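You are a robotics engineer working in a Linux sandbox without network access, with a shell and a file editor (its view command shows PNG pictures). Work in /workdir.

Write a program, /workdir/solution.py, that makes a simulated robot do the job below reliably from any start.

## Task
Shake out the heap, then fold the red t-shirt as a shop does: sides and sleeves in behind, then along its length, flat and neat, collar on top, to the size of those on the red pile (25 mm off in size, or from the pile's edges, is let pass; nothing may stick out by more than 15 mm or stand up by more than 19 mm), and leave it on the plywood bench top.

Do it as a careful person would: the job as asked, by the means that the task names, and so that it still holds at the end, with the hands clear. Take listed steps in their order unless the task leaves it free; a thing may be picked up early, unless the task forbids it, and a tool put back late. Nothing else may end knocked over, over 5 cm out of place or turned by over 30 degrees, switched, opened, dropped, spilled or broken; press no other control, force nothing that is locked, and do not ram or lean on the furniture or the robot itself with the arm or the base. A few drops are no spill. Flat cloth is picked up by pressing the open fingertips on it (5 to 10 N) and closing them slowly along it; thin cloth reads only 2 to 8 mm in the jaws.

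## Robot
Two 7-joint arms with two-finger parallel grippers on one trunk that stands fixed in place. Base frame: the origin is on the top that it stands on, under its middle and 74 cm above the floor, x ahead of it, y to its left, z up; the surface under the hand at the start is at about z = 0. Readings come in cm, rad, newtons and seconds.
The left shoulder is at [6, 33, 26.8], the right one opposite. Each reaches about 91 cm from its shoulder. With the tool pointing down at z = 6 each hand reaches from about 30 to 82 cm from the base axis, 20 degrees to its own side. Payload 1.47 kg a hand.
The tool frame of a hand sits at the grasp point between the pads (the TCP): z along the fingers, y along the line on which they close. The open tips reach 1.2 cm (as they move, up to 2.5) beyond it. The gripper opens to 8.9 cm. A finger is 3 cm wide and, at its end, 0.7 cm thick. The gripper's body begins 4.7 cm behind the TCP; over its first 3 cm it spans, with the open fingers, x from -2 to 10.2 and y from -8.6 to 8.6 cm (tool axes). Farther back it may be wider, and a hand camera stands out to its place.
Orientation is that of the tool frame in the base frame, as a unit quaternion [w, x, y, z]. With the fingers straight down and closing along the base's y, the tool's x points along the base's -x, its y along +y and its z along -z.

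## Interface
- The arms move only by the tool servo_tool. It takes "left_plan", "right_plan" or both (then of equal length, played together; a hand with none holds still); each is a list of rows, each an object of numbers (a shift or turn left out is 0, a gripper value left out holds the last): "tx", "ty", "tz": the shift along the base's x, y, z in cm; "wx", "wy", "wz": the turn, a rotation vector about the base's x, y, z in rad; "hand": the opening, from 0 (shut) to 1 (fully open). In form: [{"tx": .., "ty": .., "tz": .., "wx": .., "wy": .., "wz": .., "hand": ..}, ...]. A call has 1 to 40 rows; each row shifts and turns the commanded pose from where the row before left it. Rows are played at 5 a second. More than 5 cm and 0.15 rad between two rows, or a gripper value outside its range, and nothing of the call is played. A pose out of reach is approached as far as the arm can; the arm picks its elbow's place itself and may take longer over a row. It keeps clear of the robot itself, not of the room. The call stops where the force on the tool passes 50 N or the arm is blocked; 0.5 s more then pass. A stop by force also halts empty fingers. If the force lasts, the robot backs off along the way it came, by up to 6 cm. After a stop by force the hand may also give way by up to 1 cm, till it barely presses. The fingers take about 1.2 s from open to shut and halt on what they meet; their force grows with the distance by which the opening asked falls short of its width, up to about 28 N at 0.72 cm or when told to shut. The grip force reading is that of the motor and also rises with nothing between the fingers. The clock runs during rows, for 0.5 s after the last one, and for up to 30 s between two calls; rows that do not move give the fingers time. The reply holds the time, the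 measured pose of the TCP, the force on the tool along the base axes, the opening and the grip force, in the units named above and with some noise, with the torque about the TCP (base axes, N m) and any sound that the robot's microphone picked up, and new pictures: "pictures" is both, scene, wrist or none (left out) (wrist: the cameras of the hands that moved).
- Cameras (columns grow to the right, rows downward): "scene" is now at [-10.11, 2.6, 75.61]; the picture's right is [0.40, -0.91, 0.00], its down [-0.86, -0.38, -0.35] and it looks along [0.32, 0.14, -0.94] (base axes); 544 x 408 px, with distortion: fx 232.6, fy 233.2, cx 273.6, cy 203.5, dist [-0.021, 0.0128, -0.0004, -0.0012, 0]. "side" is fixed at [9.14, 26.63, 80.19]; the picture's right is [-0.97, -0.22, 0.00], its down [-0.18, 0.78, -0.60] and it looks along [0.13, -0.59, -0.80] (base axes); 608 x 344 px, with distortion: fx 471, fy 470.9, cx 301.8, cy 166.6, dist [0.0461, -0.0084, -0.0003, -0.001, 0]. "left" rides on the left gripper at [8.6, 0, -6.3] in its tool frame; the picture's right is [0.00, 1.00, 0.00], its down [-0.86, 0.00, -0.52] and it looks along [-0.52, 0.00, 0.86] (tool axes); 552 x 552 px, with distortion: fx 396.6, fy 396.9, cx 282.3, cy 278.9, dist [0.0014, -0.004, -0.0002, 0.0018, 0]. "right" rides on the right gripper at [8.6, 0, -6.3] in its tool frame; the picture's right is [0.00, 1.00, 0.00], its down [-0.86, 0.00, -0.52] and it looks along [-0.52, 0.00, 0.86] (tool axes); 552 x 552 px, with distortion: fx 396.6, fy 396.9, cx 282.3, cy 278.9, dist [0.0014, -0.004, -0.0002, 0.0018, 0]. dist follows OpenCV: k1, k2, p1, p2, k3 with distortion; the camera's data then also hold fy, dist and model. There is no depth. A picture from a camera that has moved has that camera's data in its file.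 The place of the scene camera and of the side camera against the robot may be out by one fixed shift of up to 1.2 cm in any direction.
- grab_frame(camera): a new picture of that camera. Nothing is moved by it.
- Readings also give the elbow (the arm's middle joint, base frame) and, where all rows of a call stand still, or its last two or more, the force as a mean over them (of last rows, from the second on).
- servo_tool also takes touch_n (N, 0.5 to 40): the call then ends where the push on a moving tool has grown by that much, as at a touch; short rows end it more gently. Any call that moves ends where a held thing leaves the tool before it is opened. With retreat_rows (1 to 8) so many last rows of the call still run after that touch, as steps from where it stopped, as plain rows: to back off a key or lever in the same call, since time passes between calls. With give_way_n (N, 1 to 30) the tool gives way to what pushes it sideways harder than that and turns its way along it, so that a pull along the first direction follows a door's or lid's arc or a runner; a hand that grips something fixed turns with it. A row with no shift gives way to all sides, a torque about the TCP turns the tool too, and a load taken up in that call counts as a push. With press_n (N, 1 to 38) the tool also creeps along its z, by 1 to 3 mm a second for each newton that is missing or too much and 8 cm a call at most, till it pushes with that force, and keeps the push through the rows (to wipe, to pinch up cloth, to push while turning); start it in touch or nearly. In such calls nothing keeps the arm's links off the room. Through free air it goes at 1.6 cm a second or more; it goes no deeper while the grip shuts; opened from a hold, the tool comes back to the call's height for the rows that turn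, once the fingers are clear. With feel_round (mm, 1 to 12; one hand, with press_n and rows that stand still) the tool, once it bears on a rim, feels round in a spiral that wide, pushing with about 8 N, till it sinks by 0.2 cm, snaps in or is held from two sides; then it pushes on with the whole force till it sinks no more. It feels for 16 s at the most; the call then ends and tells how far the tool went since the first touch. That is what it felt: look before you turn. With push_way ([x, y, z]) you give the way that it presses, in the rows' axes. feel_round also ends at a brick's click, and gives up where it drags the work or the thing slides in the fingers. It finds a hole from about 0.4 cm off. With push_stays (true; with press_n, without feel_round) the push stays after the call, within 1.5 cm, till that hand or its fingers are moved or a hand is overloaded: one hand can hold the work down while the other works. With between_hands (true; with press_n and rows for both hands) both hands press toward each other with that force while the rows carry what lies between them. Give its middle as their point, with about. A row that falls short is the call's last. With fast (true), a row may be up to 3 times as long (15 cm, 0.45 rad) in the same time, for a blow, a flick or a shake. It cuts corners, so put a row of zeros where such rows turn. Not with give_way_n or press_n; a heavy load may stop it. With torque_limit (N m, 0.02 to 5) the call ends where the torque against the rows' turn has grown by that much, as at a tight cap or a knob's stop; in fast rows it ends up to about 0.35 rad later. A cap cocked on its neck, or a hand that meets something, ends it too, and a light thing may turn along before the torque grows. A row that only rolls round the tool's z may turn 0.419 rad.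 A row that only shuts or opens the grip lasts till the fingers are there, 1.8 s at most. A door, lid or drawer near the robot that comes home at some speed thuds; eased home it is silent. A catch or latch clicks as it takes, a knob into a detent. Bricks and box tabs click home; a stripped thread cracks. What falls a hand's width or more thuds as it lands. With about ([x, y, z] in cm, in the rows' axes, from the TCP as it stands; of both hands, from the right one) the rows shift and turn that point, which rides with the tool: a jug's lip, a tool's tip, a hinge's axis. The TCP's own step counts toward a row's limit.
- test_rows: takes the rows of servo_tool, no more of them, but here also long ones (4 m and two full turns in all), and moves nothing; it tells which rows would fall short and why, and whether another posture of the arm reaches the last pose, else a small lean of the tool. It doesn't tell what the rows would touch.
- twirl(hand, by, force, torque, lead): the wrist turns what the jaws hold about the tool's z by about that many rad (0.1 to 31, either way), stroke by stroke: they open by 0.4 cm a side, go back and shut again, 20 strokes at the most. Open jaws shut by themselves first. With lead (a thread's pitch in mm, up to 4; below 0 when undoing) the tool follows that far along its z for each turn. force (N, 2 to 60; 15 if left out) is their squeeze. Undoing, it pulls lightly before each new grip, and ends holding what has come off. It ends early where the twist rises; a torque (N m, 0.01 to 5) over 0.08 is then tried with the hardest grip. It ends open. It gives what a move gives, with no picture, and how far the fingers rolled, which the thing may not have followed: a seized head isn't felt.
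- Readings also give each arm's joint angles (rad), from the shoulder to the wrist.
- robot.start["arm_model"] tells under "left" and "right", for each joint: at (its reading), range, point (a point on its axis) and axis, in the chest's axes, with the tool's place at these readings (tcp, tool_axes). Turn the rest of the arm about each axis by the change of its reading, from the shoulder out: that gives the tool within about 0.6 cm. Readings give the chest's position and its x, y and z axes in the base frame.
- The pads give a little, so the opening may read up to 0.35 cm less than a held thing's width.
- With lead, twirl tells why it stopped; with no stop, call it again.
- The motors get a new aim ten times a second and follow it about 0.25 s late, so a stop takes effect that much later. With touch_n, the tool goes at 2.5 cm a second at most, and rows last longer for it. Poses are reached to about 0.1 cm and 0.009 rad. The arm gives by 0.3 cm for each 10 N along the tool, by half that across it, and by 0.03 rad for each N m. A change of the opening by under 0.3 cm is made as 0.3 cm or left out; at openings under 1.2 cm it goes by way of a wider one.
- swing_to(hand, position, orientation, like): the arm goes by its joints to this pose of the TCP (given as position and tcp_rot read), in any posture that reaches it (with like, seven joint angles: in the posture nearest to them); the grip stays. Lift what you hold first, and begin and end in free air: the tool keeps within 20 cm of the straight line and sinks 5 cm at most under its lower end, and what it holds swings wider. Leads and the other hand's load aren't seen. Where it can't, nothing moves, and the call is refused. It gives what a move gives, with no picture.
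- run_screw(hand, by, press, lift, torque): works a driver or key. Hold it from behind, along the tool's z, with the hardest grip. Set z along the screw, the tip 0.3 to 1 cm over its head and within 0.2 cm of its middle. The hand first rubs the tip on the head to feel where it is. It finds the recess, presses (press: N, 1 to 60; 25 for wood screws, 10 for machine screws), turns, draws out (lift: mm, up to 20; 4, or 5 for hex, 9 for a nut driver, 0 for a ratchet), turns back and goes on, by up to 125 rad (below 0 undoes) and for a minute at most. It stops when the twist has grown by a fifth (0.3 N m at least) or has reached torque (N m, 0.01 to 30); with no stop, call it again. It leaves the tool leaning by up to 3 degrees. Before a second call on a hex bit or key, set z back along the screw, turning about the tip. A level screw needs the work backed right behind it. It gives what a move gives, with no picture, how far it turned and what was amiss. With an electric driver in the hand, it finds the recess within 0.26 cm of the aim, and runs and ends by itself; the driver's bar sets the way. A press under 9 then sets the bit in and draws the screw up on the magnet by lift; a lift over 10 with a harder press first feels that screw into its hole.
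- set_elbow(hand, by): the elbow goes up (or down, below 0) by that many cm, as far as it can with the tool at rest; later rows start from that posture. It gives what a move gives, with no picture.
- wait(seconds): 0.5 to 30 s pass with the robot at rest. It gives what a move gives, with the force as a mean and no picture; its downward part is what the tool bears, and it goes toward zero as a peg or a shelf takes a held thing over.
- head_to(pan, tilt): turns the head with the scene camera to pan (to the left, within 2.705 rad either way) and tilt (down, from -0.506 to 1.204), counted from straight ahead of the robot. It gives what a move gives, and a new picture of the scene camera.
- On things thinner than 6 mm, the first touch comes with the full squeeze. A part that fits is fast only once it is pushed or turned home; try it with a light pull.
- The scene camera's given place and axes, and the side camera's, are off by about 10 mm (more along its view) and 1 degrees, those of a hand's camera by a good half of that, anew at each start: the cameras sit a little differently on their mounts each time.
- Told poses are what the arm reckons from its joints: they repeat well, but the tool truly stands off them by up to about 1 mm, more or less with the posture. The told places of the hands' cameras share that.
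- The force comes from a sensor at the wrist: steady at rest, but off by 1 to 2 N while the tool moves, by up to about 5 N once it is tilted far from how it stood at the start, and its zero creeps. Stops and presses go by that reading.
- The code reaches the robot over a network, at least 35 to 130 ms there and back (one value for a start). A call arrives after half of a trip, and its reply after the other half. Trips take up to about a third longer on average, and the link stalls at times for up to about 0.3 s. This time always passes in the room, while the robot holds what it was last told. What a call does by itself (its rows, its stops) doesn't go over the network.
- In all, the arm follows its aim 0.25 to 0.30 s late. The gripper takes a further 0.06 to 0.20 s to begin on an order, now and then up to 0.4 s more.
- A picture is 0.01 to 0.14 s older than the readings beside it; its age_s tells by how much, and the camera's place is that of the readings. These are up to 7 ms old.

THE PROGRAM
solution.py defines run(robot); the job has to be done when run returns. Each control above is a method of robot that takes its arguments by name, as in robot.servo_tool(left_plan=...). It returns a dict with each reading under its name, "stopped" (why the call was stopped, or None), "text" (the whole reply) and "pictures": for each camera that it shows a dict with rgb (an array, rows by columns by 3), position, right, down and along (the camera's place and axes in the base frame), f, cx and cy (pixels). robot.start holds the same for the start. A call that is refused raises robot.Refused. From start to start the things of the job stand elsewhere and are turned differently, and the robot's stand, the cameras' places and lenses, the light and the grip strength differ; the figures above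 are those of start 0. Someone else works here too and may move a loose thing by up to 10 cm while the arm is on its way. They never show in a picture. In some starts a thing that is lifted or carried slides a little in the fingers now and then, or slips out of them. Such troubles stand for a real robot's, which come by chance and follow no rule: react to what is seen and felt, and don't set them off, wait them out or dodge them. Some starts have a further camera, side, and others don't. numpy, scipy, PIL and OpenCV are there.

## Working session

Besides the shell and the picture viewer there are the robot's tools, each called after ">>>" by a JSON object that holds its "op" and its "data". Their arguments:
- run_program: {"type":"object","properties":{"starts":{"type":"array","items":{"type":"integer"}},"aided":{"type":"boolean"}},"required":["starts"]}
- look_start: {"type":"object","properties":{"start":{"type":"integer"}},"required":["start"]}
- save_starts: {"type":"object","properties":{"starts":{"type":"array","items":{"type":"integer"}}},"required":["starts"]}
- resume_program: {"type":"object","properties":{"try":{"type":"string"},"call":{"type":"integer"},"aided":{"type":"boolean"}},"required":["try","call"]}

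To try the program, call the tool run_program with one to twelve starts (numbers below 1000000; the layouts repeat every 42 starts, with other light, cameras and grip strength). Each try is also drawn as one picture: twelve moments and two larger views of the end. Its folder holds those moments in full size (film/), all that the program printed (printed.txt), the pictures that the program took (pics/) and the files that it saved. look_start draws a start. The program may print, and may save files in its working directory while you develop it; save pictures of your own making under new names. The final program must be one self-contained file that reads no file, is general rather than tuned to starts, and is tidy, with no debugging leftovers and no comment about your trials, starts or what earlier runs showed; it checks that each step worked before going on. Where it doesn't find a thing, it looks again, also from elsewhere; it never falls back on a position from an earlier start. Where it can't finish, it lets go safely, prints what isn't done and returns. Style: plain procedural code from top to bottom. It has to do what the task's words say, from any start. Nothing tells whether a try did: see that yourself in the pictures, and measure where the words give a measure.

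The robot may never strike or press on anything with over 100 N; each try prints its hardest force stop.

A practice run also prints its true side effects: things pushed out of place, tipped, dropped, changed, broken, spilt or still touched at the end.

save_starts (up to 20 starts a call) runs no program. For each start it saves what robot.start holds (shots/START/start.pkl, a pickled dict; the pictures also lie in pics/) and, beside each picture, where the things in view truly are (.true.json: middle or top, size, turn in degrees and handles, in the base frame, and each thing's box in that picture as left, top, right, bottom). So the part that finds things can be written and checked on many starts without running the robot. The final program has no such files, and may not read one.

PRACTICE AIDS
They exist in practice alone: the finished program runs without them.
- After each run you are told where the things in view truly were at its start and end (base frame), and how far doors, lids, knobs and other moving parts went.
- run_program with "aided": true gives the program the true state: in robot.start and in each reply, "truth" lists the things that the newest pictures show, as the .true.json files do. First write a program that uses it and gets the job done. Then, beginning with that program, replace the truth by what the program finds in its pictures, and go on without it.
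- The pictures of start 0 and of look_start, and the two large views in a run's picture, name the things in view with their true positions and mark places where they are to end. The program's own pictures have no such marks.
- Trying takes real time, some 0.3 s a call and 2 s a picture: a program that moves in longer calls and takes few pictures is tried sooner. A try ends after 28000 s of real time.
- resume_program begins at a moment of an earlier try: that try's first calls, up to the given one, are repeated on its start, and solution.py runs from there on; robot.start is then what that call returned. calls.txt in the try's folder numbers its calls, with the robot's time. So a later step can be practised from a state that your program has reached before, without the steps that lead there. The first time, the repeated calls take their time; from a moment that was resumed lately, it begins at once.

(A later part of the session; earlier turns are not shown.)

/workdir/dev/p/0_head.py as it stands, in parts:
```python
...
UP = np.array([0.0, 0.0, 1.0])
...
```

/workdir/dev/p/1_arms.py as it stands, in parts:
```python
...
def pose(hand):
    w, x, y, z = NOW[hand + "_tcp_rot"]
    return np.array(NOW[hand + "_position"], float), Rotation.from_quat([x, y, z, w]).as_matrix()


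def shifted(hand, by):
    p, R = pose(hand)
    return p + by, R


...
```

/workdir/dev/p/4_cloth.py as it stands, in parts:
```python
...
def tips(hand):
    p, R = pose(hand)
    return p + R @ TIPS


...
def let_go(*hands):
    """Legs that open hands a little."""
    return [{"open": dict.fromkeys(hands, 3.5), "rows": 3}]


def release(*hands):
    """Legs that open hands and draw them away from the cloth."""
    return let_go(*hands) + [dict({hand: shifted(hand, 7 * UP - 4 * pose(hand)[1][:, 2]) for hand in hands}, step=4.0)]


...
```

```bash
cd /workdir; cat dev/p/2_eyes.py dev/p/3_survey.py
```

```text
# ---------------------------------------------------------------- seeing

LENS = np.array([8.6, 0.0, -6.3])             # a hand camera's place in its tool frame
GAZE = AXES @ np.array([-0.33, 0.0, 0.94])    # the middle of what it sees ahead of the fingers


def view_pose(hand, eye, target):
    return choose_pose(hand, eye, 2 * angle(GAZE, np.subtract(target, eye)), LENS)


def camera_axes(picture):
    return np.array([picture["right"], picture["down"], picture["along"]], float)


def camera_matrix(picture):
    return np.array([[picture["f"], 0, picture["cx"]], [0, picture.get("fy", picture["f"]), picture["cy"]], [0, 0, 1.0]])


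def project(picture, points):
    seen = (np.asarray(points, float) - picture["position"]) @ camera_axes(picture).T
    x, y = (np.clip(seen[..., k] / np.maximum(seen[..., 2], 1e-3), -2, 2) for k in (0, 1))
    k1, k2, p1, p2, k3 = picture.get("dist", np.zeros(5))
    r2 = x * x + y * y
    gain = 1 + r2 * (k1 + r2 * (k2 + r2 * k3))
    bent = np.stack([x * gain + 2 * p1 * x * y + p2 * (r2 + 2 * x * x), y * gain + p1 * (r2 + 2 * y * y) + 2 * p2 * x * y], -1)
    K = camera_matrix(picture)
    return bent * [K[0, 0], K[1, 1]] + K[:2, 2]


def rays(picture, pixels):
    flat = cv2.undistortPoints(np.asarray(pixels, float).reshape(-1, 1, 2), camera_matrix(picture),
                               np.asarray(picture.get("dist", np.zeros(5)), float)).reshape(-1, 2)
    return unit(np.c_[flat, np.ones(len(flat))] @ camera_axes(picture))


def behind_robot(picture):
    """The pixels of a picture that the robot covers."""
    if "covered" in picture:
        return picture["covered"]
    covered = np.zeros(picture["rgb"].shape[:2], np.uint8)
    readings = picture["readings"]
    balls = [((4.0 - 0.15 * z, 0.0, z), 4.5) for z in range(0, 60, 4)]
    for hand in HANDS:
        p, R, points, _ = chain(hand, np.array([readings[hand + "_joint angles"]]))
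        arm = list(zip(arm_balls(hand, points[:, 3], points[:, 5], p, R)[0], np.minimum(BALL_RADII, 7.0) + 0.5))
        balls += [(at_height(shoulder_of(hand), z), 7.0) for z in range(2, 28, 5)] + (arm[:5] if hand == picture["name"] else arm)
    for middle, radius in balls:
        seen = camera_axes(picture) @ (np.asarray(middle) - picture["position"])
        if seen[2] > max(radius, 0.55 * np.linalg.norm(seen)):
            size = picture["f"] * radius / seen[2] * np.sqrt(np.linalg.norm(seen) / seen[2])
            cv2.circle(covered, project(picture, middle).astype(int).tolist(), int(size), 1, -1)
    if picture["name"] in HANDS:
        half = readings[picture["name"] + "_grip_width"] / 22
        side = np.array([[half + 0.10, 0.10], [half + 0.20, 0.45], [half + 0.38, 0.75]])
        outline = np.r_[side, side[::-1] * [-1, 1]] * picture["f"] + [picture["cx"], picture["cy"]]
        cv2.fillPoly(covered, [outline.astype(np.int32)], 1)
    picture["covered"] = covered > 0
    return picture["covered"]


def log_colours(picture):
    if "colours" not in picture:
        picture["colours"] = np.log(cv2.GaussianBlur(picture["rgb"].astype(np.float32), (0, 0), 0.8) + 4)
    return picture["colours"]


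def cleaned(mask, size=3):
    return cv2.morphologyEx(mask.astype(np.uint8), cv2.MORPH_OPEN, cv2.getStructuringElement(cv2.MORPH_ELLIPSE, (size, size)))


def red(picture):
    return cv2.morphologyEx(cleaned(log_colours(picture) @ [1, -1.55, 0.55] > 0.4), cv2.MORPH_CLOSE, np.ones((3, 3), np.uint8))


def warmth(picture):
    return cv2.blur(log_colours(picture) @ [1, -1.25, 0.25], (3, 3))


def grey(picture):
    return cleaned(warmth(picture) < ROOM["wood"][picture["name"]] - 0.075, 5)


def brightness(picture):
    return log_colours(picture) @ [0.6, 0.3, 0.1]


def grid(xs, ys, z):
    return np.stack(np.broadcast_arrays(np.asarray(xs, float)[:, None], np.asarray(ys, float), z), -1)


def sample(picture, values, points):
    """A picture's values at a grid of points in the room; NaN where a point is not in view."""
    uv = project(picture, points).astype(np.float32)
    values = np.where(behind_robot(picture), np.nan, values).astype(np.float32)
    return cv2.remap(values, uv[..., 0], uv[..., 1], cv2.INTER_LINEAR, borderValue=np.nan)


def merged(pictures, quality, points):
    """The mean of a quality, such as red, over the pictures that show each point."""
    layers = np.array([sample(picture, quality(picture), points) for picture in pictures])
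    count = np.isfinite(layers).sum(0)
    return np.where(count > 0, np.nansum(layers, 0) / np.maximum(count, 1), np.nan)


def blobs(mask, least):
    """The connected parts of a mask that have at least so many cells, the largest first."""
    count, labels, stats, _ = cv2.connectedComponentsWithStats(mask.astype(np.uint8), connectivity=4)
    return [labels == k for k in 1 + np.argsort(-stats[1:, 4]) if stats[k, 4] >= least]


def rectangle(points):
    """The smallest rectangle round level points: its middle, long axis, length, width and corners."""
    box = cv2.boxPoints(cv2.minAreaRect(np.asarray(points)[:, :2].astype(np.float32))).astype(float)
    long, short = sorted((box[1] - box[0], box[2] - box[1]), key=np.linalg.norm, reverse=True)
    return {"middle": at_height(box.mean(0), 0), "axis": at_height(unit(long), 0), "length": np.linalg.norm(long),
            "width": np.linalg.norm(short), "corners": box}


def set_box(name, points, top, margin=0.0):
    """Note something that the arms have to keep clear of."""
    ROOM["boxes"][name] = at_height(points.min(0) - margin, -10.0), at_height(points.max(0) + margin, top)


# ---------------------------------------------------------------- the bench and the things on it

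def look_round(robot, height):
    """Pictures of the whole bench from the hands' cameras."""
    pictures = []
    for eye, target in (((50, 24), (34, 8)), ((48, 32), (24, 55)), ((50, 33), (52, 72)), ((52, 26), (68, 16))):
        leg = {hand: view_pose(hand, (eye[0], eye[1] * SIDE[hand], height), (target[0], target[1] * SIDE[hand], 0)) for hand in HANDS}
        pictures += move(robot, dict(leg, open=dict.fromkeys(HANDS, 0.0), rows=6), pictures="wrist").values()
    return pictures


def open_ahead(pictures, far):
    """Whether two pictures agree on a floor beyond the bench's far edge; if not, a wall is taken to stand there."""
    floor = grid(np.arange(far + 25, far + 90), np.arange(-40, 40), -74.0)
    layers = [sample(picture, brightness(picture), floor) for picture in pictures]
    layers = [cv2.GaussianBlur(layer, (7, 7), 1.5) for layer in layers]
    layers = [layer - cv2.blur(layer, (11, 1)) for layer in layers]
    both = np.isfinite(layers[0] + layers[1])
    log('  floor', both.sum(), np.corrcoef(layers[0][both], layers[1][both])[0, 1].round(2), layers[0][both].std().round(4))  # DEV
    return both.sum() > 500 and np.corrcoef(layers[0][both], layers[1][both])[0, 1] > 0.5


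def find_things(pictures):
    """Note the bench's edges, and return roughly where the heap, the pile and the basket (or None) are."""
    ROOM["wood"] = {picture["name"]: np.percentile(warmth(picture)[:320][red(picture)[:320] == 0], 65) for picture in pictures[:2]}
    points = grid(np.arange(-10, 90, 0.5), np.arange(-110, 110, 0.5), 0.0)
    x, y = points[..., 0], points[..., 1]
    greys, reds = merged(pictures, grey, points), merged(pictures, red, points)
    top = blobs(cleaned((greys < 0.3) | (np.isnan(greys) & (x < 25) & (abs(y) < 48)), 7), 4000)
    if not top:
        raise Mishap("the bench was not seen")
    far = np.percentile(np.where(top[0], x, 0).max(0)[abs(y[0]) < 40], 60)
    spans = [np.percentile(y[top[0] & (abs(x - strip) < 4)], [0.5, 99.5]) for strip in (4.0, far - 6)]
    ends = np.array([max(spans[0][0], spans[1][0]), min(spans[0][1], spans[1][1])])
    ROOM.update(far=far, ends=ends, open_ahead=open_ahead(pictures[-2:], far))
    ROOM["low"][1], ROOM["high"][1] = ends
    ROOM["low"][0], ROOM["high"][0] = (-20.0, far + 40) if ROOM["open_ahead"] else (-32.0, far - 0.5)
    on_bench = (x < far - 1.5) & (y > ends[0] + 1) & (y < ends[1] - 1)
    cloths = [points[blob] for blob in blobs(cleaned((reds > 0.5) & on_bench, 7), 800)[:2]]
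    if len(cloths) < 2:
        raise Mishap("the heap and the pile were not both seen")
    heap, pile = sorted(cloths, key=len)
    baskets = blobs(cleaned((greys > 0.6) & on_bench & (x > 10), 21), 800)
    DEV['maps'] = greys, reds  # DEV
    return heap, pile, points[baskets[0]] if baskets else None


def top_of(pictures, quality, near, heights):
    """The rectangle of a thing's top, at the one of the heights where the pictures agree best on its outline."""
    xs, ys = near[0] + np.arange(-30, 30, 0.3), near[1] + np.arange(-26, 26, 0.3)
    masks = []
    for picture in pictures:
        rows, columns = np.indices(picture["rgb"].shape[:2])[:, ::4, ::4]
        ray = rays(picture, np.stack([columns, rows], -1))
        foot = picture["position"] - ray * picture["position"][2] / np.minimum(ray[:, 2:], -0.01)
        inside = (foot[:, 0] < ROOM["far"] - 1) & (abs(foot[:, 1] - ROOM["ends"].mean()) < np.ptp(ROOM["ends"]) / 2 - 1)
        inside = cv2.resize(inside.reshape(rows.shape).astype(np.uint8), picture["rgb"].shape[1::-1], interpolation=cv2.INTER_NEAREST)
        masks.append(np.where(inside | (quality is red), quality(picture), np.nan))
    layers = [np.array([sample(picture, mask, grid(xs, ys, z)) for picture, mask in zip(pictures, masks)]) for z in heights]
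    best = int(np.argmin([np.nanmean(abs(layer[0] - layer[-1])) for layer in layers]))
    parts = blobs(cleaned((layers[best] > 0.5).any(0) & ~(layers[best] < 0.5).any(0), 11), 3000)
    if not parts:
        raise Mishap("a thing on the bench was not seen from close by")
    points = grid(xs, ys, heights[best])
    part = min(parts, key=lambda part: np.linalg.norm(points[part].mean(0)[:2] - near[:2]))
    return dict(rectangle(points[part]), top=heights[best])


def look_closely(robot, near, level=0.0):
    """Two pictures of a place on the bench from above."""
    hand = "left" if near[1] > 0 else "right"
    outward = unit((near - shoulder_of(hand)) * [1, 1, 0])
    eye = at_height(near + outward * max(6.0, 44.0 - np.linalg.norm((near - shoulder_of(hand))[:2])), 55.0)
    p, R = view_pose(hand, eye, at_height(near, level + 5.0))
    aside = 6.0 * np.cross(UP, outward)
    first = move(robot, {hand: (p + aside, R), OTHER[hand]: rest_pose(OTHER[hand]), "open": {hand: 0.0}}, pictures="wrist")
    return [first[hand], move(robot, {hand: (p - aside, R), "rows": 4}, pictures="wrist")[hand]]


def survey(robot):
    """Find the bench, the heap, the pile and the basket, and measure the last two."""
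    heap, pile, basket = find_things(look_round(robot, 56.0 + 4 * ROOM["rounds"]))
    log('  bench', ROOM['far'], ROOM['ends'], ROOM['open_ahead'], 'heap', heap.mean(0), len(heap), 'pile', pile.mean(0), len(pile), 'basket', None if basket is None else basket.mean(0))  # DEV
    pile_side = int(pile[:, 1].mean() > heap[:, 1].mean())
    beyond = ROOM["ends"][1 - pile_side] + np.array([4.0, 60.0]) * (1 - 2 * pile_side)
    set_box("beyond", np.c_[[-20.0, 90.0], beyond], 6.0)
    set_box("further", np.c_[[-20.0, 90.0], beyond + 10 * (1 - 2 * pile_side)], 45.0)
    ROOM["high" if pile_side == 0 else "low"][1] = beyond[1]
    set_box("heap", heap, 15.0, 1.0)
    ROOM["pile"] = top_of(look_closely(robot, pile.mean(0)), red, pile.mean(0), np.arange(1.0, 10.0, 0.4))
    set_box("pile", ROOM["pile"]["corners"], ROOM["pile"]["top"] + 3.0, 1.0)
    ROOM["basket"] = None if basket is None else top_of(look_closely(robot, basket.mean(0)), grey, basket.mean(0), np.arange(4.0, 14.0, 0.4))
    log('  pile', {k: np.round(v, 1).tolist() for k, v in ROOM['pile'].items() if k != 'corners'}, '\n  basket', {k: np.round(v, 2).tolist() for k, v in ROOM['basket'].items() if k != 'corners'}, '\n ', [(t['centre'], t['yaw']) for t in (truth('folded'), truth('washing')) if t])  # DEV


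def plan_work():
    """Choose which way the shirt is to lie, where it is spread, and where it ends, clear of the basket's place."""
    basket, (low, high) = ROOM["basket"], ROOM["boxes"]["pile"]
    pile_side = np.sign(low[1] + high[1] - ROOM["ends"].sum())
    free = np.array([ROOM["ends"][0] + 2, low[1] - 3] if pile_side > 0 else [high[1] + 3, ROOM["ends"][1] - 2])
    last = free.copy()
    if basket:
        last[int(pile_side < 0)] = pile_side * ((pile_side * basket["corners"][:, 1]).max() + 2)
    way = 1 if last.mean() < 0 else -1
    size = ROOM["pile"]["length"] + 0.8, ROOM["pile"]["width"]
    ROOM.update(free=free, way=way, size=size, collar_hand=HANDS[way < 0], hem_hand=HANDS[way > 0],
                middle=np.clip(-8.0 * way, free[0] + LENGTH / 2, free[1] - LENGTH / 2),
                side_fold=ROOM["far"] + (0.5 if ROOM["open_ahead"] else -8.0),
                last_fold=way * min(max(0.0, (way * last).min() + size[0]), (way * last).max()))
    log('  work', {k: ROOM[k] for k in ('free', 'way', 'size', 'middle', 'side_fold', 'last_fold')}, last)  # DEV


# ---------------------------------------------------------------- making room

def find_basket(robot, near):
    """Where the basket stands now, close to near, the middle of its foot."""
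    basket, pictures = ROOM["basket"], look_closely(robot, near, near[2])
    size = np.round(np.array([basket["width"], basket["length"]]) / 0.3).astype(int)
    finds = []
    for turn in np.radians(np.arange(-24, 25, 2)):
        R = turn_about(UP, turn) @ np.array([basket["axis"], np.cross(UP, basket["axis"]), UP]).T
        points = near + grid(np.arange(-30, 30, 0.3), np.arange(-27, 27, 0.3), basket["top"]) @ R.T
        layer = np.nan_to_num(merged(pictures, grey, points) - 0.6)
        sums = [cv2.boxFilter(layer, -1, (size + more).tolist(), normalize=False, borderType=cv2.BORDER_CONSTANT) for more in (-10, 0, 10)]
        score = (2 * sums[1] - sums[0] - sums[2]) / (10 * size.sum())
        finds.append((score.max(), points.reshape(-1, 3)[score.argmax()] - basket["top"] * UP, R[:, 0]))
    score, foot, axis = max(finds, key=lambda find: find[0])
    log('  basket at', round(score, 2), foot, np.degrees(np.arctan2(axis[1], axis[0])).round(), (truth('washing') or {}).get('centre'))  # DEV
    if score < 0.35:
        raise Mishap("the basket was not seen")
    return foot, axis


def basket_way(foot, goal):
    """Where the basket's foot goes on a way round the front of the bench, a little above what lies beneath."""
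    half = np.ptp(ROOM["basket"]["corners"], axis=0) / 2
    front = max(ROOM["far"] - half[0] - 4.0, foot[0], goal[0])
    corners = np.array([foot[:2], [front, foot[1]], [front, goal[1]], goal[:2]])
    along = np.r_[0, np.cumsum(np.linalg.norm(np.diff(corners, axis=0), axis=1))]
    steps = np.linspace(0, along[-1], int(along[-1] / 6.0) + 2)
    way = np.c_[np.interp(steps, along, corners[:, 0]), np.interp(steps, along, corners[:, 1]), np.full(len(steps), 2.5)]
    for name in ("pile", "heap"):
        low, high = ROOM["boxes"][name]
        above = ((way[:, :2] + half > low[:2]) & (way[:, :2] - half < high[:2])).all(1)
        for step in steps[above]:
            way[:, 2] = np.maximum(way[:, 2], high[2] + 2.0 - 0.7 * over(abs(steps - step) - 7.0))
    return way


def carry_basket(robot, foot, axis, goal):
    """Take the basket by its rim and set the middle of its foot on goal. Gives where the foot came to rest."""
    basket = ROOM["basket"]
    way = np.r_[[foot], basket_way(foot, goal), [goal + 2.5 * UP]]
    choices = []
    for hand, side, turn in np.ndindex(2, 2, 2):
        hand, rim, jaws = HANDS[hand], (1 - 2 * side) * np.cross(UP, axis), (1 - 2 * turn) * np.cross(UP, axis)
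        R = np.array([np.cross(UP, jaws), jaws, -UP]).T
        places = way + rim * (basket["width"] / 2 - 0.6) + (basket["top"] - 1.8) * UP
        cost, _, joints = strain(hand, places, np.broadcast_to(R, (len(way), 3, 3)))
        choices.append((cost.max() + 0.2 * abs(joints[:, 6]).max(), hand, places, R))
    cost, hand, places, R = min(choices, key=lambda choice: choice[0])
    log('  basket choices', [round(float(c[0]), 1) for c in choices], 'heights', way[:, 2])  # DEV
    aside = easy_pose(OTHER[hand], (40.0, -38.0 * SIDE[hand], 62.0))
    move(robot, {hand: (places[0] + 16 * UP, R), OTHER[hand]: aside, "open": {hand: 5.0}}, {hand: (places[0] + 6 * UP, R), "step": 4.0})
    move(robot, {hand: (places[0], R), "step": 0.5}, touch_n=8.0)
    if NOW["stopped"] or not (move(robot, {"open": {hand: 0.0}}) or holds(hand)):
        raise Mishap("the basket's rim was missed")
    move(robot, *[{hand: (p, R), "step": 8.0} for p in places[1:-1]], {hand: (places[-1], R), "step": 3.0})
    move(robot, {hand: shifted(hand, -5.0 * UP), "step": 0.5}, touch_n=7.0)
    level = foot[2] + pose(hand)[0][2] - places[0][2]
    log('  set down at', level)  # DEV
    move(robot, {"open": {hand: 5.0}, "rows": 3}, {hand: shifted(hand, 16 * UP), "step": 6.0})
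    return at_height(goal, level)
```

```bash
cd /workdir; cat dev/x_full.py dev/devhead.py dev/mk.sh dev/mm.sh dev/patch_full.py dev/mock.py
```

```text
def run(robot):
    robot = Logged(robot)
    NOW.update(robot.start)
    rng = np.random.default_rng(int(robot.start['pictures']['scene']['rgb'].sum()))
    DEV['var'] = dict(jaws=int(rng.integers(3)), lean=float(rng.choice([0, 0.6])), inset=float(rng.choice([2.5, 5.0])), peak=float(rng.choice([6, 12, 20])))
    log(DEV['var'])
    ROOM.update(arms=robot.start["arm_model"], rounds=0, missed=[], newest='left', low=np.array([-20., -60, -0.5]), high=np.array([66., 51, 200]), boxes={'pole': (np.array([-12., -4, 0]), np.array([6., 4, 80]))})
    unwind(robot)
    survey(robot)
    plan_work()
    basket, pile = ROOM['basket'], ROOM['pile']
    foot, axis = basket['middle'], basket['axis']
    for _ in range(3):
        try:
            parked = carry_basket(robot, foot, axis, at_height(pile['middle'], pile['top'] + 1.0)); break
        except Mishap as mishap:
            log('MISHAP', mishap)
            hand = min(HANDS, key=lambda hand: tips(hand)[2])
            move(robot, *release(hand))
            foot, axis = find_basket(robot, at_height(tips(hand), 0))
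    set_box('basket', basket['corners'] + (parked - basket['middle'])[:2], parked[2] + basket['top'])
    NOW.update(robot.head_to(pan=np.radians(0.4 * ROOM['middle']), tilt=0.8))
    del ROOM['boxes']['heap']
    DEV['pics'] = 'both'
    t0 = NOW['clock']
    while NOW['clock'] < t0 + 110:
        log('STATE', NOW['clock'], [hand for hand in HANDS if holds(hand)])
        try:
            take_side(robot)
            for _ in range(2):
                length, depths = shake(robot, 40.0, ROOM['middle'] - 2 * ROOM['way'], 70.0)
                if not 44 < length < 58: raise Mishap('not the side')
                lay_and_fold(robot, length - 2)
                shirt = shirt_in(look_down(robot, ROOM['middle'], release(*HANDS)))
                log('  front up', true_front_up())
                if not true_front_up() or NOW['clock'] > t0 + 115 or _: break
                take_near_side(robot, shirt)
            fold_near_side(robot, shirt)
            shirt = shirt_in(look_down(robot, ROOM['middle'], release(*HANDS)))
            fold_length(robot, shirt)
            look_down(robot, ROOM['last_fold'] - ROOM['way'] * 18, release(*HANDS))
            robot.grab_frame(camera='scene')
            break
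        except Mishap as mishap:
            log('MISHAP', mishap)
            move(robot, dict({hand: shifted(hand, max(0, 8 - tips(hand)[2]) * UP) for hand in HANDS}, step=4.0), pictures='scene')
import time as _time, sys as _sys, pickle as _pickle
np.set_printoptions(suppress=True, precision=1, linewidth=200)
DEV = {'n': 0, 'last': {}, 'truth': {}}
def log(*a):
    with open('log.txt', 'a') as f:
        print(*a, file=f)
def truth(name='red t-shirt'):
    for k, v in DEV['truth'].items():
        if k.startswith(name): return v
def _note(r, tag):
    t = _time.time()
    log(f"#{DEV['n']} [{t-DEV.setdefault('t0',t):5.0f} cpu {_time.process_time():.1f}] {r.get('clock')} {tag} {r.get('stopped') or ''} {'WARN ' + str(DEV['warn']) if DEV.get('warn') else ''} {'SOUND '+str([l for l in r['text'].splitlines() if 'sound' in l or 'heard' in l]) if ('sound' in r['text'] or 'heard' in r['text']) else ''}")
    with open('calls.pkl', 'ab') as f:
        _pickle.dump(dict({k: v for k, v in r.items() if k != 'pictures'}, n=DEV['n'], tag=tag, pictures={c: {k: v for k, v in p.items() if k != 'rgb'} for c, p in (r.get('pictures') or {}).items()},
                          ROOM=dict(ROOM) if r.get('pictures') else None), f)
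    DEV['n'] += 1; DEV['warn'] = {}
    for h in HANDS:
        if h + '_position' not in r: continue
        v = np.r_[r[h + '_joint angles'], r[h + '_grip_width']]
        if h not in DEV['last'] or np.abs(v - DEV['last'][h]).max() > 0.01:
            log(f"    {h[0]} {r[h+'_position']} F {r.get(h+'_mean force', r[h+'_wrist_force'])} w {r[h+'_grip_width']}/{r[h+'_grasp_force']} q {[round(v,1) for v in r[h+'_joint angles']]} el {[round(v) for v in r[h+'_elbow']]} off {np.linalg.norm(posture(h, np.array(r[h+'_position']), Rotation.from_quat(np.roll(r[h+'_tcp_rot'], -1)).as_matrix())[0][2] - r[h+'_elbow']):.0f} tilt {angle(Rotation.from_quat(np.roll(r[h+'_tcp_rot'], -1)).as_matrix()[:,2], -UP):.0f}")
        DEV['last'][h] = v
    if r.get('pictures'):
        for th in r.get('truth', []):
            DEV['truth'][th['name']] = th
            if th['name'] == 'red t-shirt': log('    T', th['own_corners'], 'neck', th['neck'], 'open', th['lies_open'], 'top', th['top_z'], {k: v for k, v in th.items() if k not in ('name', 'own_corners', 'neck', 'lies_open', 'top_z', 'box', 'corners', 'centre')} or '')
            if th['name'].startswith('washing') and th['centre'] != DEV.get('basket'):
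                DEV['basket'] = th['centre']; log('    B', th['centre'], th['yaw'], 'tilt', th['tilt'])
class Logged:
    def __init__(s, robot):
        s._r = robot; s.start = robot.start; s.Refused = robot.Refused
        _note(robot.start, 'start')
    def __getattr__(s, name):
        f = getattr(s._r, name)
        def call(**k):
            fr = _sys._getframe(1); names = []
            while fr and fr.f_code.co_name != 'run' and len(names) < 4:
                names.append(fr.f_code.co_name); fr = fr.f_back
            n = len(k.get('left_plan') or k.get('right_plan') or [])
            try: r = f(**k)
            except s.Refused as e:
                log('REFUSED', name, names, e); raise
            _note(r, f"{name if name != 'servo_tool' else str(n)+'rows'} {'<'.join(x for x in names if x != 'move')}")
            return r
        return call
def log_plan(hand, depth, short, balls, clash, way):
    v = {'walls': (depth.max(), 0.5), 'short': (short.max(), 2.5), 'clash': (clash, 2)}
    for name, (low, high) in ROOM['boxes'].items():
        d = over(BALL_RADII - np.linalg.norm(over(low - balls) + over(balls - high), axis=-1))[..., 3:].max(0)
        v[f'{name}/{d.argmax()+3}'] = d.max(), 1.0
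    W = DEV.setdefault('warn', {})
    for k, (x, lim) in v.items():
        if x > lim: W[hand[0] + ' ' + k] = max(round(float(x), 1), W.get(hand[0] + ' ' + k, 0))
    if way[1]: W[hand[0] + ' long'] = 1
def log_grip(hand):
    if not truth(): return
    d = np.linalg.norm(np.array(truth()['own_corners']) - tips(hand), axis=1)
    log('  grip', hand, ['H0', 'H1', 'S1', 'S0'][d.argmin()], round(d.min(), 1))
def true_front_up():
    c = np.array(truth()['own_corners'])
    return np.cross(c[1] - c[0], np.array(truth()['neck']) - c[:2].mean(0))[2] > 0
#!/bin/bash
# dev/mk.sh tail.py  -> solution.py with the dev logging
cd /workdir; cat dev/p/0_head.py dev/devhead.py dev/p/[1-8]_*.py "$@" > solution.py
#!/bin/bash
cd /workdir; for s in "$@"; do echo "== $s"; timeout 200 python3 dev/mock.py $s /workdir/dev/patch_full.py 2>&1 | tail -3; grep -E '!!|WARN|MISHAP' /tmp/mock/log.txt | sed "s/'//g" | cut -c1-170| head -${N:-14}; grep '^#' /tmp/mock/log.txt | tail -1; done
exec(open('/workdir/dev/patch_survey.py').read())
def find_basket(robot,near):
    look_closely(robot,near,near[2]); return near,_b['axis']
_S={}
def _poly(P):
    g=grid(np.arange(0,90,.25),np.arange(-100,100,.25),0.0); m=np.zeros(g.shape[:2],np.uint8)
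    cv2.fillPoly(m,[np.array([[(y+100)*4,x*4] for x,y in P],np.int32)],1)
    c,r=cv2.findContours(m,0,1)[0][0][:,0].T
    return dict(points=g[m>0],rim=g[r,c],fill=np.zeros(len(r)),pictures=[])
def shirt_in(pictures):
    c=sys._getframe(1); w,m,f=ROOM['way'],ROOM['middle'],ROOM['side_fold']
    if c.f_code.co_name=='take_corner':
        n,d=c.f_locals['near'],-unit(np.array(c.f_locals['way'],float)); n=n-(4 if c.f_back.f_code.co_name=='change_grip' else 8)*d; e=np.cross(UP,d)
        return _poly([n[:2],(n+20*d+15*e)[:2],(n+20*d-15*e)[:2]])
    if c.f_code.co_name=='pick_up':
        h=np.array(ROBOT.th['red t-shirt']['centre']); return _poly([(h[0]+12*np.cos(a),h[1]+12*np.sin(a)) for a in np.arange(0,6.2,.7)])
    U=lambda u:m+w*(u-31)
    if _S['last']=='lay': return _poly([(f,U(0)),(f,U(60)),(f-23,U(62)),(f-35,U(57)),(f-46,U(50)),(f-41,U(36)),(f-36,U(38)),(f-36,U(0))])
    return _poly([(f,U(0)),(f,U(60)),(f-6,U(62)),(f-22,U(62)),(f-28,U(60)),(f-28,U(0))])
def _wrap(f,tag):
    def g(*a): r=f(*a); _S['last']=tag; return r
    return g
lay_and_fold=_wrap(lay_and_fold,'lay'); fold_near_side=_wrap(fold_near_side,'near')
def true_front_up():
    _S['f']=_S.get('f',0)+1; return os.environ.get('FL','0')=='1' and _S['f']<=2
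def log_grip(h): pass
_st=M.servo_tool
def _servo(s,**k):
    if k.get('touch_n')==3.0:
        L={58:75,60:59,70:51}[_S['z']]; n=max(1,int(L-np.linalg.norm(tips('left')-tips('right'))))
        for h in HANDS: k[h+'_plan']=k[h+'_plan'][:n]
    r=_st(s,**k)
    return r
M.servo_tool=_servo
_sh=shake
def shake(robot,span,y,z):
    _S['z']=int(z); l,d=_sh(robot,span,y,z)
    h=ROOM['collar_hand' if os.environ.get('SW','0')=='1' else 'hem_hand']
    return l,({h:18,OTHER[h]:32} if z==58 else dict(left=45,right=45))
for h in HANDS: ROBOT.r[h+'_grasp_force']=0
_lc=look_closely
def look_closely(*a):
    r=_lc(*a)
    for h in HANDS: ROBOT.r[h+'_grasp_force']=NOW[h+'_grasp_force']=0
    return r
"""joint-level mock: python3 dev/mock.py START [patch.py]  (catches exceptions, reports near hits)"""
import pickle, os, copy, sys, json, glob
src=open(os.environ.get('SOL','/workdir/solution.py')).read(); os.makedirs('/tmp/mock',exist_ok=True); os.chdir('/tmp/mock')
if os.path.exists('log.txt'): os.remove('log.txt')
exec(src)
PULL=float(os.environ.get('PULL',0.0))
def _rodr(axis, a):
    x, y, z = axis
    K = np.array([[0, -z, y], [z, 0, -x], [-y, x, 0]])
    return np.eye(3) + np.sin(a) * K + (1 - np.cos(a)) * K @ K
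def _fk(m, q):
    R, t = np.eye(3), np.array([0, 0, 26.8]); pts, axes = [], []
    for k in range(7):
        p, a = np.array(m['point'][k]), np.array(m['axis'][k]); a = a / np.linalg.norm(a)
        pts.append(R @ p + t); axes.append(R @ a)
        Q = _rodr(a, q[k] - m['at'][k]); t = t + R @ (p - Q @ p); R = R @ Q
    return R @ np.array(m['tcp']) + t, R @ np.array(m['tool_axes']).T, np.array(pts), np.array(axes)
def _ik(m,q,p,R,n=4,pull=0):
    lim=np.array(m['range'])
    for it in range(n):
        pp,RR,pts,axes=_fk(m,q)
        e=np.r_[p-pp,30*Rotation.from_matrix(R@RR.T).as_rotvec()]
        J=np.r_[np.cross(axes,pp-pts).T,30*axes.T]
        dq=J.T@np.linalg.solve(J@J.T+1*np.eye(6),e)
        if pull and it==0:
            nv=np.linalg.svd(J)[2][-1]; dq=dq-pull*nv*(nv@((q-lim.mean(1))/(lim[:,1]-lim[:,0])**2*37))
        q=np.clip(q+dq*min(1,0.3/(np.abs(dq).max()+1e-9)),lim[:,0]+.02,lim[:,1]-.02)
    pp,RR,pts,axes=_fk(m,q)
    return q,np.linalg.norm(np.r_[p-pp,30*Rotation.from_matrix(R@RR.T).as_rotvec()]),pts
class M:
    class Refused(Exception): pass
    def __init__(s,i):
        s.start=pickle.load(open(f'/workdir/shots/{i}/start.pkl','rb'))
        th={}
        for f in glob.glob(f'/workdir/shots/{i}/pics/*.true.json'):
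            for t in json.load(open(f))['things']: th[t['name']]=t
        b=th['plywood bench top']['top']; s.bench=b
        if not any(k.startswith('folded') for k in th):
            th['folded']={'name':'folded','centre':[20,b[1]-40,3.7] if b[0]>25 else [36,b[1]+34,3.7],'yaw':90,'size':[28.6,37.2,2]}
        s.start['truth']=list(th.values()); s.th=th
        s.r=copy.deepcopy(s.start); s.m=s.start['arm_model']; s.B=b[0]<25
    def out(s): return s.r
    def put(s,h,p,R,q=None):
        x,y,z,w=Rotation.from_matrix(R).as_quat()
        s.r[h+'_position']=np.round(p,2).tolist(); s.r[h+'_tcp_rot']=[w,x,y,z]
        q,e,pts=_ik(s.m[h],np.array(s.r[h+'_joint angles'] if q is None else q),np.array(p),R,4,PULL)
        s.r[h+'_joint angles']=q.tolist(); s.r[h+'_elbow']=pts[3].tolist()
        return e,pts
    def get(s,h):
        w,x,y,z=s.r[h+'_tcp_rot']; return np.array(s.r[h+'_position']),Rotation.from_quat([x,y,z,w]).as_matrix()
    def swing_to(s,hand,position,orientation,like=None):
        w,x,y,z=orientation; s.put(hand,position,Rotation.from_quat([x,y,z,w]).as_matrix(),like); s.r['clock']+=3.5; return s.out()
    def head_to(s,**k): s.r['clock']+=1.3; return s.out()
    def wait(s,**k): return s.out()
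    def grab_frame(s,camera): return s.out()
    def servo_tool(s,left_plan=None,right_plan=None,fast=False,**k):
        plans={h:pl for h,pl in (('left',left_plan),('right',right_plan)) if pl}
        n=len(left_plan or right_plan); assert 1<=n<=40
        assert not (fast and 'press_n' in k)
        bad={}
        def warn(key,v,i):
            if v>0 and v>bad.get(key,(0,0))[0]: bad[key]=(round(float(v),1),i)
        for i in range(n):
            balls={}
            for h in HANDS:
                p,R=s.get(h)
                if h in plans:
                    row=plans[h][i]
                    d=np.array([row.get(a,0) for a in('tx','ty','tz')]);w=np.array([row.get(a,0) for a in('wx','wy','wz')])
                    assert np.linalg.norm(d)<=(15 if fast else 5) and np.linalg.norm(w)<=(.45 if fast else .15),(d,w)
                    s.put(h,p+d/2,Rotation.from_rotvec(w/2).as_matrix()@R)
                    p,R=p+d,Rotation.from_rotvec(w).as_matrix()@R
                    e,pts=s.put(h,p,R); warn(h+' short',e-1,i)
                    if 'hand' in row:
                        assert 0<=row['hand']<=1
                        s.r[h+'_grip_width']=max(row['hand']*8.88,0.4); s.r[h+'_grasp_force']=25 if row['hand']<0.04 else 0
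                else: pts=_fk(s.m[h],np.array(s.r[h+'_joint angles']))[2]
                sh,el,wr=np.array([6,33*SIDE[h],26.8]),pts[3],pts[5]
                B=np.r_[[sh+t*(el-sh) for t in (.3,.65,1)],[el+t*(wr-el) for t in (.35,.7,1)],p+HAND_BALLS@R.T]
                balls[h]=B; rad=BALL_RADII[-len(B):]
                if s.B: warn(h+' backwall',-10.5-el[0],i); warn(h+' sidewall',(B[:,1]+rad+1).max()-(s.bench[1]+69),i)
                else: warn(h+' farwall',(B[:,0]+rad).max()-(s.bench[0]+39),i); warn(h+' sidewall',(s.bench[1]-69)-(B[:,1]-rad-1).min(),i)
                warn(h+' table',(rad-B[:,2]).max(),i); warn(h+' j7',abs(s.r[h+'_joint angles'][6])-2.9,i)
            warn('arms',-(np.linalg.norm(balls['left'][:,None]-balls['right'],axis=-1)-rad[:,None]-rad).min(),i)
        s.r['clock']=round(s.r['clock']+0.2*n+0.6,1)
        if bad: log('  !!',bad,'of',n)
        return s.out()
if __name__=='__main__':
    ROBOT=M(int(sys.argv[1]))
    if len(sys.argv)>2: exec(open(sys.argv[2]).read())
    run(ROBOT)
```

```bash
cd /workdir; python3 - <<'E'
import re
p='dev/p/4_cloth.py'; s=open(p).read()
s=s.replace('''    return let_go(*hands) + [dict({hand: shifted(hand, 7 * UP - 4 * pose(hand)[1][:, 2]) for hand in hands}, step=4.0)]''','''    return let_go(*hands) + [dict({hand: shifted(hand, 7 * UP - 4 * pose(hand)[1][:, 2]) for hand in hands if tips(hand)[2] < 15}, step=4.0)]''')
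open(p,'w').write(s)
E
export OPENBLAS_NUM_THREADS=1; dev/mk.sh dev/x_full.py; N=8 dev/mm.sh 1 17 5; N=8 SW=1 FL=1 dev/mm.sh 2 23 11
```

```text
== 1
#36 [    4 cpu 4.5] 89.7 28rows shake<shake  WARN {l short: 6.0, r short: 10.0} 
#38 [    5 cpu 5.4] 98.9 35rows lay_and_fold<g  WARN {l pole/5: 2.3} 
  !! {arms: (2.9, 13)} of 14
#44 [    6 cpu 6.1] 115.1 14rows pinch<fold_length  WARN {l clash: 9.9, r clash: 9.9} 
  !! {arms: (2.9, 3)} of 4
#45 [    6 cpu 6.2] 116.5 4rows pinch<fold_length  WARN {l clash: 9.9, r clash: 9.9} 
  !! {arms: (4.5, 23)} of 28
#46 [    7 cpu 6.8] 122.7 28rows fold_length  WARN {l clash: 12.3, r clash: 12.3} 
#48 [    7 cpu 6.9] 126.3 grab_frame    
== 17
#36 [    4 cpu 4.4] 88.9 28rows shake<shake  WARN {l short: 2.6} 
#40 [    5 cpu 5.5] 105.1 13rows pinch<take_near_side<fold_near_side  WARN {r pile/10: 3.5} 
#41 [    5 cpu 5.5] 106.5 4rows pinch<take_near_side<fold_near_side  WARN {r pile/10: 3.5} 
#42 [    6 cpu 5.9] 110.1 15rows fold_near_side<g  WARN {r pile/10: 3.5} 
#43 [    6 cpu 6.0] 112.9 11rows look_down  WARN {r short: 9.6} 
  !! {arms: (1.2, 10)} of 13
#44 [    6 cpu 6.1] 116.1 13rows pinch<fold_length  WARN {l clash: 6.3, r clash: 6.3} 
  !! {arms: (1.1, 0)} of 4
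#48 [    7 cpu 6.9] 126.1 grab_frame    
== 5
#36 [    4 cpu 4.2] 88.5 28rows shake<shake  WARN {r short: 8.3} 
#37 [    4 cpu 4.3] 90.1 5rows shake<shake  WARN {r short: 11.8} 
  !! {right backwall: (0.4, 11)} of 32
#38 [    5 cpu 5.1] 97.1 32rows lay_and_fold<g  WARN {r short: 2.9} 
#44 [    6 cpu 5.8] 113.1 10rows pinch<fold_length  WARN {l basket/12: 1.7} 
#45 [    6 cpu 5.8] 114.5 4rows pinch<fold_length  WARN {l basket/12: 1.7} 
#46 [    6 cpu 6.6] 121.3 31rows fold_length  WARN {l basket/12: 1.7} 
#48 [    6 cpu 6.7] 124.3 grab_frame    
== 2
#12 [    1 cpu 0.8] 26.8 13rows carry_basket  WARN {r heap/11: 3.0} 
#13 [    1 cpu 0.8] 27.6 1rows carry_basket  WARN {r heap/11: 3.0} 
#14 [    1 cpu 0.9] 33.2 25rows carry_basket  WARN {r heap/11: 3.0} 
#22 [    2 cpu 2.1] 54.3 32rows look_at<take_corner<take_lowest  WARN {r short: 3.4} 
#45 [    6 cpu 6.0] 116.5 34rows lay_and_fold<g  WARN {l pole/5: 1.2} 
#50 [    6 cpu 6.5] 128.7 28rows shake<shake  WARN {r short: 8.9} 
#52 [    7 cpu 7.4] 137.5 33rows lay_and_fold<g  WARN {l pole/5: 1.5} 
  !! {arms: (9.2, 21)} of 25
#62 [    9 cpu 8.9] 163.9 grab_frame    
== 23
#36 [    4 cpu 4.1] 88.7 28rows shake<shake<take_side  WARN {r short: 7.4} 
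#37 [    4 cpu 4.2] 90.3 5rows shake<shake<take_side  WARN {r short: 4.9} 
#44 [    5 cpu 5.1] 106.9 5rows shake<shake  WARN {r short: 2.5} 
  !! {right backwall: (0.5, 11)} of 32
  !! {right backwall: (1.6, 1)} of 11
#49 [    6 cpu 6.4] 123.9 11rows shake<shake  WARN {r walls: 1.6} 
#51 [    6 cpu 6.5] 128.1 5rows shake<shake  WARN {r short: 4.7} 
  !! {right backwall: (1.3, 5)} of 33
#62 [    9 cpu 9.1] 163.3 grab_frame    
== 11
#12 [    1 cpu 0.8] 26.0 13rows carry_basket  WARN {l heap/10: 3.2} 
#13 [    1 cpu 0.8] 26.8 1rows carry_basket  WARN {l heap/10: 3.3} 
#14 [    1 cpu 0.9] 31.6 21rows carry_basket  WARN {l heap/12: 1.0} 
#43 [    5 cpu 5.1] 105.3 28rows shake<shake  WARN {r short: 6.9} 
#45 [    6 cpu 6.0] 114.1 33rows lay_and_fold<g  WARN {r pole/5: 1.6} 
#50 [    6 cpu 6.6] 126.9 28rows shake<shake  WARN {l short: 7.5, r short: 2.6} 
#51 [    6 cpu 6.7] 128.5 5rows shake<shake  WARN {l short: 3.5} 
#52 [    7 cpu 7.5] 135.5 32rows lay_and_fold<g  WARN {r pole/5: 1.2} 
#62 [    9 cpu 8.9] 160.7 grab_frame    
```

```bash
cd /workdir; export OPENBLAS_NUM_THREADS=1; N=1 dev/mm.sh 1 >/dev/null; grep -E 'work|strip' /tmp/mock/log.txt; sed -n '/^#35/,$p' /tmp/mock/log.txt | grep -v '^    [TB]' | cut -c1-200
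```

```text
  work {'free': array([-49.4,  40. ]), 'way': 1, 'size': (np.float64(37.99999492990091), np.float64(28.599997903015627)), 'middle': np.float64(-8.0), 'side_fold': 65.0, 'last_fold': 0.0} [-49.4  13.4]
  strip 62.0 28.0 arm 35.249965562140495 apart 17.499816415904537
#35 [    4 cpu 4.2] 87.1 11rows shake<shake   
    l [43.15, 9.54, 71.48] F [0.0, 0.0, 0.0] w 0.4/25 q [-0.2, -0.1, 1.1, 1.0, -0.8, 1.7, 0.9] el [7, 29, 56] off 1 tilt 52
    r [44.04, -31.65, 71.48] F [0.0, 0.0, 0.0] w 0.4/25 q [-1.2, -0.1, 0.5, 0.9, 1.1, 2.0, -0.5] el [9, -35, 56] off 1 tilt 52
#36 [    4 cpu 4.3] 89.7 28rows shake<shake  WARN {'l short': 6.0, 'r short': 10.0} 
    l [43.15, 14.54, 71.48] F [0.0, 0.0, 0.0] w 0.4/25 q [-0.1, -0.3, 0.7, 1.2, -0.5, 1.5, 0.7] el [2, 29, 56] off 5 tilt 52
    r [44.04, -36.65, 71.48] F [0.0, 0.0, 0.0] w 0.4/25 q [-1.2, 0.1, 0.5, 0.8, 1.0, 2.1, -0.5] el [11, -39, 56] off 1 tilt 52
  length 50.041525513552074 {'left': np.float64(0.0), 'right': np.float64(0.0)}
#37 [    4 cpu 4.3] 91.3 5rows shake<shake   
    l [43.15, 13.54, 71.48] F [0.0, 0.0, 0.0] w 0.4/25 q [-0.2, -0.3, 0.8, 1.1, -0.5, 1.6, 0.7] el [3, 29, 56] off 5 tilt 52
    r [44.04, -35.65, 71.48] F [0.0, 0.0, 0.0] w 0.4/25 q [-1.3, 0.1, 0.6, 0.8, 1.0, 2.1, -0.5] el [11, -38, 56] off 1 tilt 52
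#38 [    5 cpu 5.1] 98.9 35rows lay_and_fold<g  WARN {'l pole/5': 2.3} 
    l [48.0, 8.97, 3.84] F [0.0, 0.0, 0.0] w 0.4/25 q [0.4, 0.4, 0.3, 2.3, -1.3, 0.8, 0.8] el [19, 25, 52] off 3 tilt 39
    r [56.65, -38.45, 3.45] F [0.0, 0.0, 0.0] w 0.4/25 q [-2.4, -0.7, 2.1, 2.4, 2.1, 1.1, -0.8] el [24, -23, 48] off 15 tilt 52
#39 [    5 cpu 5.2] 102.3 14rows look_down   
    l [45.01, 14.99, 46.59] F [0.0, 0.0, 0.0] w 3.5/0 q [0.5, -0.2, -0.3, 1.7, 0.4, 1.6, -1.3] el [5, 35, 56] off 2 tilt 26
    r [44.96, -31.0, 46.58] F [0.0, 0.0, 0.0] w 3.5/0 q [-1.2, -0.3, 0.8, 1.6, 0.6, 1.9, -1.9] el [8, -27, 56] off 6 tilt 26
  front up False
  near corner right [ 29. -39.   0.] [0.7 0.7 0. ] across 35.99999996399998 along -38.99999996100004
  near corner left [19. 11.  0.] [ 0.9 -0.3  0. ] across 45.99999995400004 along 10.999999988999946
#40 [    5 cpu 5.3] 104.5 8rows pinch<take_near_side<fold_near_side   
    l [20.96, 9.69, 3.39] F [0.0, 0.0, 0.0] w 4.5/0 q [0.6, -0.1, 0.5, 2.8, -0.1, 0.7, -0.4] el [7, 30, 56] off 1 tilt 13
    r [30.41, -38.35, 3.53] F [0.0, 0.0, 0.0] w 4.5/0 q [-1.3, -0.2, 0.8, 2.8, 0.8, 0.8, -2.7] el [9, -30, 56] off 4 tilt 26
#41 [    5 cpu 5.3] 105.9 4rows pinch<take_near_side<fold_near_side   
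    l [20.96, 9.69, 3.39] F [0.0, 0.0, 0.0] w 0.4/25 q [0.6, -0.1, 0.5, 2.8, -0.1, 0.7, -0.4] el [7, 30, 56] off 1 tilt 13
    r [30.41, -38.35, 3.53] F [0.0, 0.0, 0.0] w 0.4/25 q [-1.3, -0.2, 0.8, 2.8, 0.8, 0.8, -2.7] el [9, -30, 56] off 4 tilt 26
  flap left 15.440002052944408
  flap right 5.989933376005432
#42 [    5 cpu 5.7] 109.1 13rows fold_near_side<g   
    l [52.9, 10.21, 4.15] F [0.0, 0.0, 0.0] w 0.4/25 q [0.3, 0.7, 0.0, 1.5, 0.1, 1.3, -1.2] el [28, 25, 45] off 1 tilt 26
    r [43.45, -37.31, 4.15] F [0.0, 0.0, 0.0] w 0.4/25 q [-0.9, 0.5, 0.9, 2.1, -0.5, 1.2, -1.8] el [20, -45, 50] off 11 tilt 26
#43 [    5 cpu 5.7] 111.7 10rows look_down   
    l [45.0, 14.97, 46.58] F [0.0, 0.0, 0.0] w 3.5/0 q [0.2, -0.2, -0.0, 1.7, 0.4, 1.6, -1.4] el [5, 33, 57] off 0 tilt 26
    r [44.99, -30.95, 46.58] F [0.0, 0.0, 0.0] w 3.5/0 q [-1.3, -0.3, 0.8, 1.6, 0.7, 1.9, -1.9] el [8, -27, 56] off 7 tilt 26
  !! {'arms': (2.9, 13)} of 14
#44 [    6 cpu 5.8] 115.1 14rows pinch<fold_length  WARN {'l clash': 9.9, 'r clash': 9.9} 
    l [42.0, 20.25, 3.15] F [0.0, 0.0, 0.0] w 6.5/0 q [0.3, 0.1, 0.0, 2.6, -0.0, 0.5, -2.4] el [14, 30, 55] off 0 tilt 0
    r [59.03, 19.98, 3.37] F [0.0, 0.0, 0.0] w 6.5/0 q [-1.9, -1.3, 2.1, 0.9, 1.1, 1.1, -0.1] el [20, -7, 31] off 10 tilt 13
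  !! {'arms': (2.9, 3)} of 4
#45 [    6 cpu 5.9] 116.5 4rows pinch<fold_length  WARN {'l clash': 9.9, 'r clash': 9.9} 
    l [42.0, 20.25, 3.15] F [0.0, 0.0, 0.0] w 0.4/25 q [0.3, 0.1, 0.0, 2.6, -0.0, 0.5, -2.4] el [14, 30, 55] off 0 tilt 0
    r [59.03, 19.98, 3.37] F [0.0, 0.0, 0.0] w 0.4/25 q [-1.9, -1.3, 2.1, 0.9, 1.1, 1.1, -0.1] el [20, -7, 31] off 10 tilt 13
  strip 62.0 28.0 arm 35.249965562140495 apart 17.499816415904537
  !! {'arms': (4.5, 23)} of 28
#46 [    6 cpu 6.5] 122.7 28rows fold_length  WARN {'l clash': 12.3, 'r clash': 12.3} 
    l [41.34, -34.71, 4.14] F [0.0, 0.0, 0.0] w 0.4/25 q [1.1, 1.0, 0.1, 1.1, -0.6, 0.7, -0.0] el [19, 8, 37] off 2 tilt 26
    r [59.75, -36.78, 3.84] F [0.0, 0.0, 0.0] w 0.4/25 q [-2.8, -0.9, 2.2, 1.7, 1.3, 1.5, -1.5] el [31, -27, 42] off 14 tilt 39
  !! {'arms': (6.1, 5)} of 15
#47 [    6 cpu 6.6] 126.3 15rows look_down  WARN {'l clash': 16.9, 'r clash': 16.9} 
    l [44.99, 4.95, 46.59] F [0.0, 0.0, 0.0] w 3.5/0 q [-0.0, -0.1, 0.4, 1.6, 0.5, 1.5, -1.2] el [7, 31, 56] off 1 tilt 26
    r [45.01, -41.01, 46.53] F [0.0, 0.0, 0.0] w 3.5/0 q [-1.7, -0.1, 1.1, 1.4, 0.5, 2.0, -2.0] el [11, -32, 56] off 3 tilt 26
#48 [    6 cpu 6.6] 126.3 grab_frame    
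```

```bash
cd /workdir; ls; ls tries 2>/dev/null | tail -20; cat dev/fitnull.py | head -50
```

```text
dev
pics
runs
shots
solution.py
start0
import sys,re,pickle,numpy as np,os,ast,glob,json
sys.argv=['x']; __name__='m'
exec(open('/workdir/dev/mock.py').read().replace("/workdir/solution.py","/workdir/runs/008_start1/solution.py"))
def rodr(axis, a):
    x, y, z = axis
    K = np.array([[0, -z, y], [z, 0, -x], [-y, x, 0]])
    return np.eye(3) + np.sin(a) * K + (1 - np.cos(a)) * K @ K
def fk(m, q):
    R, t = np.eye(3), np.array([0, 0, 26.8]); pts, axes = [], []
    for k in range(7):
        p, a = np.array(m['point'][k]), np.array(m['axis'][k]); a = a / np.linalg.norm(a)
        pts.append(R @ p + t); axes.append(R @ a)
        Q = rodr(a, q[k] - m['at'][k]); t = t + R @ (p - Q @ p); R = R @ Q
    return R @ np.array(m['tcp']) + t, R @ np.array(m['tool_axes']).T, np.array(pts), np.array(axes)
# real joints + poses from the logs: look for the posture cost whose gradient vanishes in the null space
data=[]
for d in glob.glob('/workdir/runs/00[78]_start*'):
    st=int(d.split('start')[1]); model=pickle.load(open(f'/workdir/shots/{st}/start.pkl','rb'))['arm_model']
    tag=''
    for l in open(d+'/log.txt'):
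        if l.startswith('#'): tag=l
        m=re.match(r'    ([lr]) (\[.*?\]) F .* q (\[.*?\]) el (\[.*?\])',l)
        if m and 'swing' not in tag and not tag.startswith('#0') and not tag.startswith('#1 '):
            h='left' if m[1]=='l' else 'right'; q=np.array(ast.literal_eval(m[3])); el=np.array(ast.literal_eval(m[4]))
            p,R,pts,axes=fk(model[h],q)
            J=np.r_[np.cross(axes,p-pts).T,30*axes.T]; n=np.linalg.svd(J)[2][-1]
            n*=np.sign(n[2]); b,sp,qm=posture(h,p,R)
            data.append((h,q,n,el,b[2],qm,tag[:22]))
print(len(data))
Q=np.array([d[1] for d in data]); N=np.array([d[2] for d in data])
E=np.array([d[3]-d[4] for d in data]); print('elbow dev pct',np.percentile(np.linalg.norm(E,axis=1),[50,80,95,100]))
print('x dev',np.percentile(E[:,0],[0,5,50,95,100]))
A=N*Q
print('sv',np.linalg.svd(A)[1].round(2), np.linalg.svd(A[:,[0,2,4,6]])[2][-1].round(2),np.linalg.svd(A[:,[0,2,4,6]])[1].round(2))
A=np.c_[A[:,[0,2,4,6]],N[:,[1,5]]*Q[:,[1,5]],N[:,[0,1,2,4,5,6]]]
w=np.linalg.lstsq(np.delete(A,1,1),-A[:,1],rcond=None)[0]; print(np.array2string(w,precision=2)); print(np.std(A[:,1]),np.std(np.delete(A,1,1)@w+A[:,1]))
seen=set()
for d,e in zip(data,E):
    k=(d[0],tuple(d[3]))
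    if np.linalg.norm(e)>6 and k not in seen: seen.add(k); print(d[0][0],d[1],'model',d[5],d[3],d[4].round(),d[6])
```

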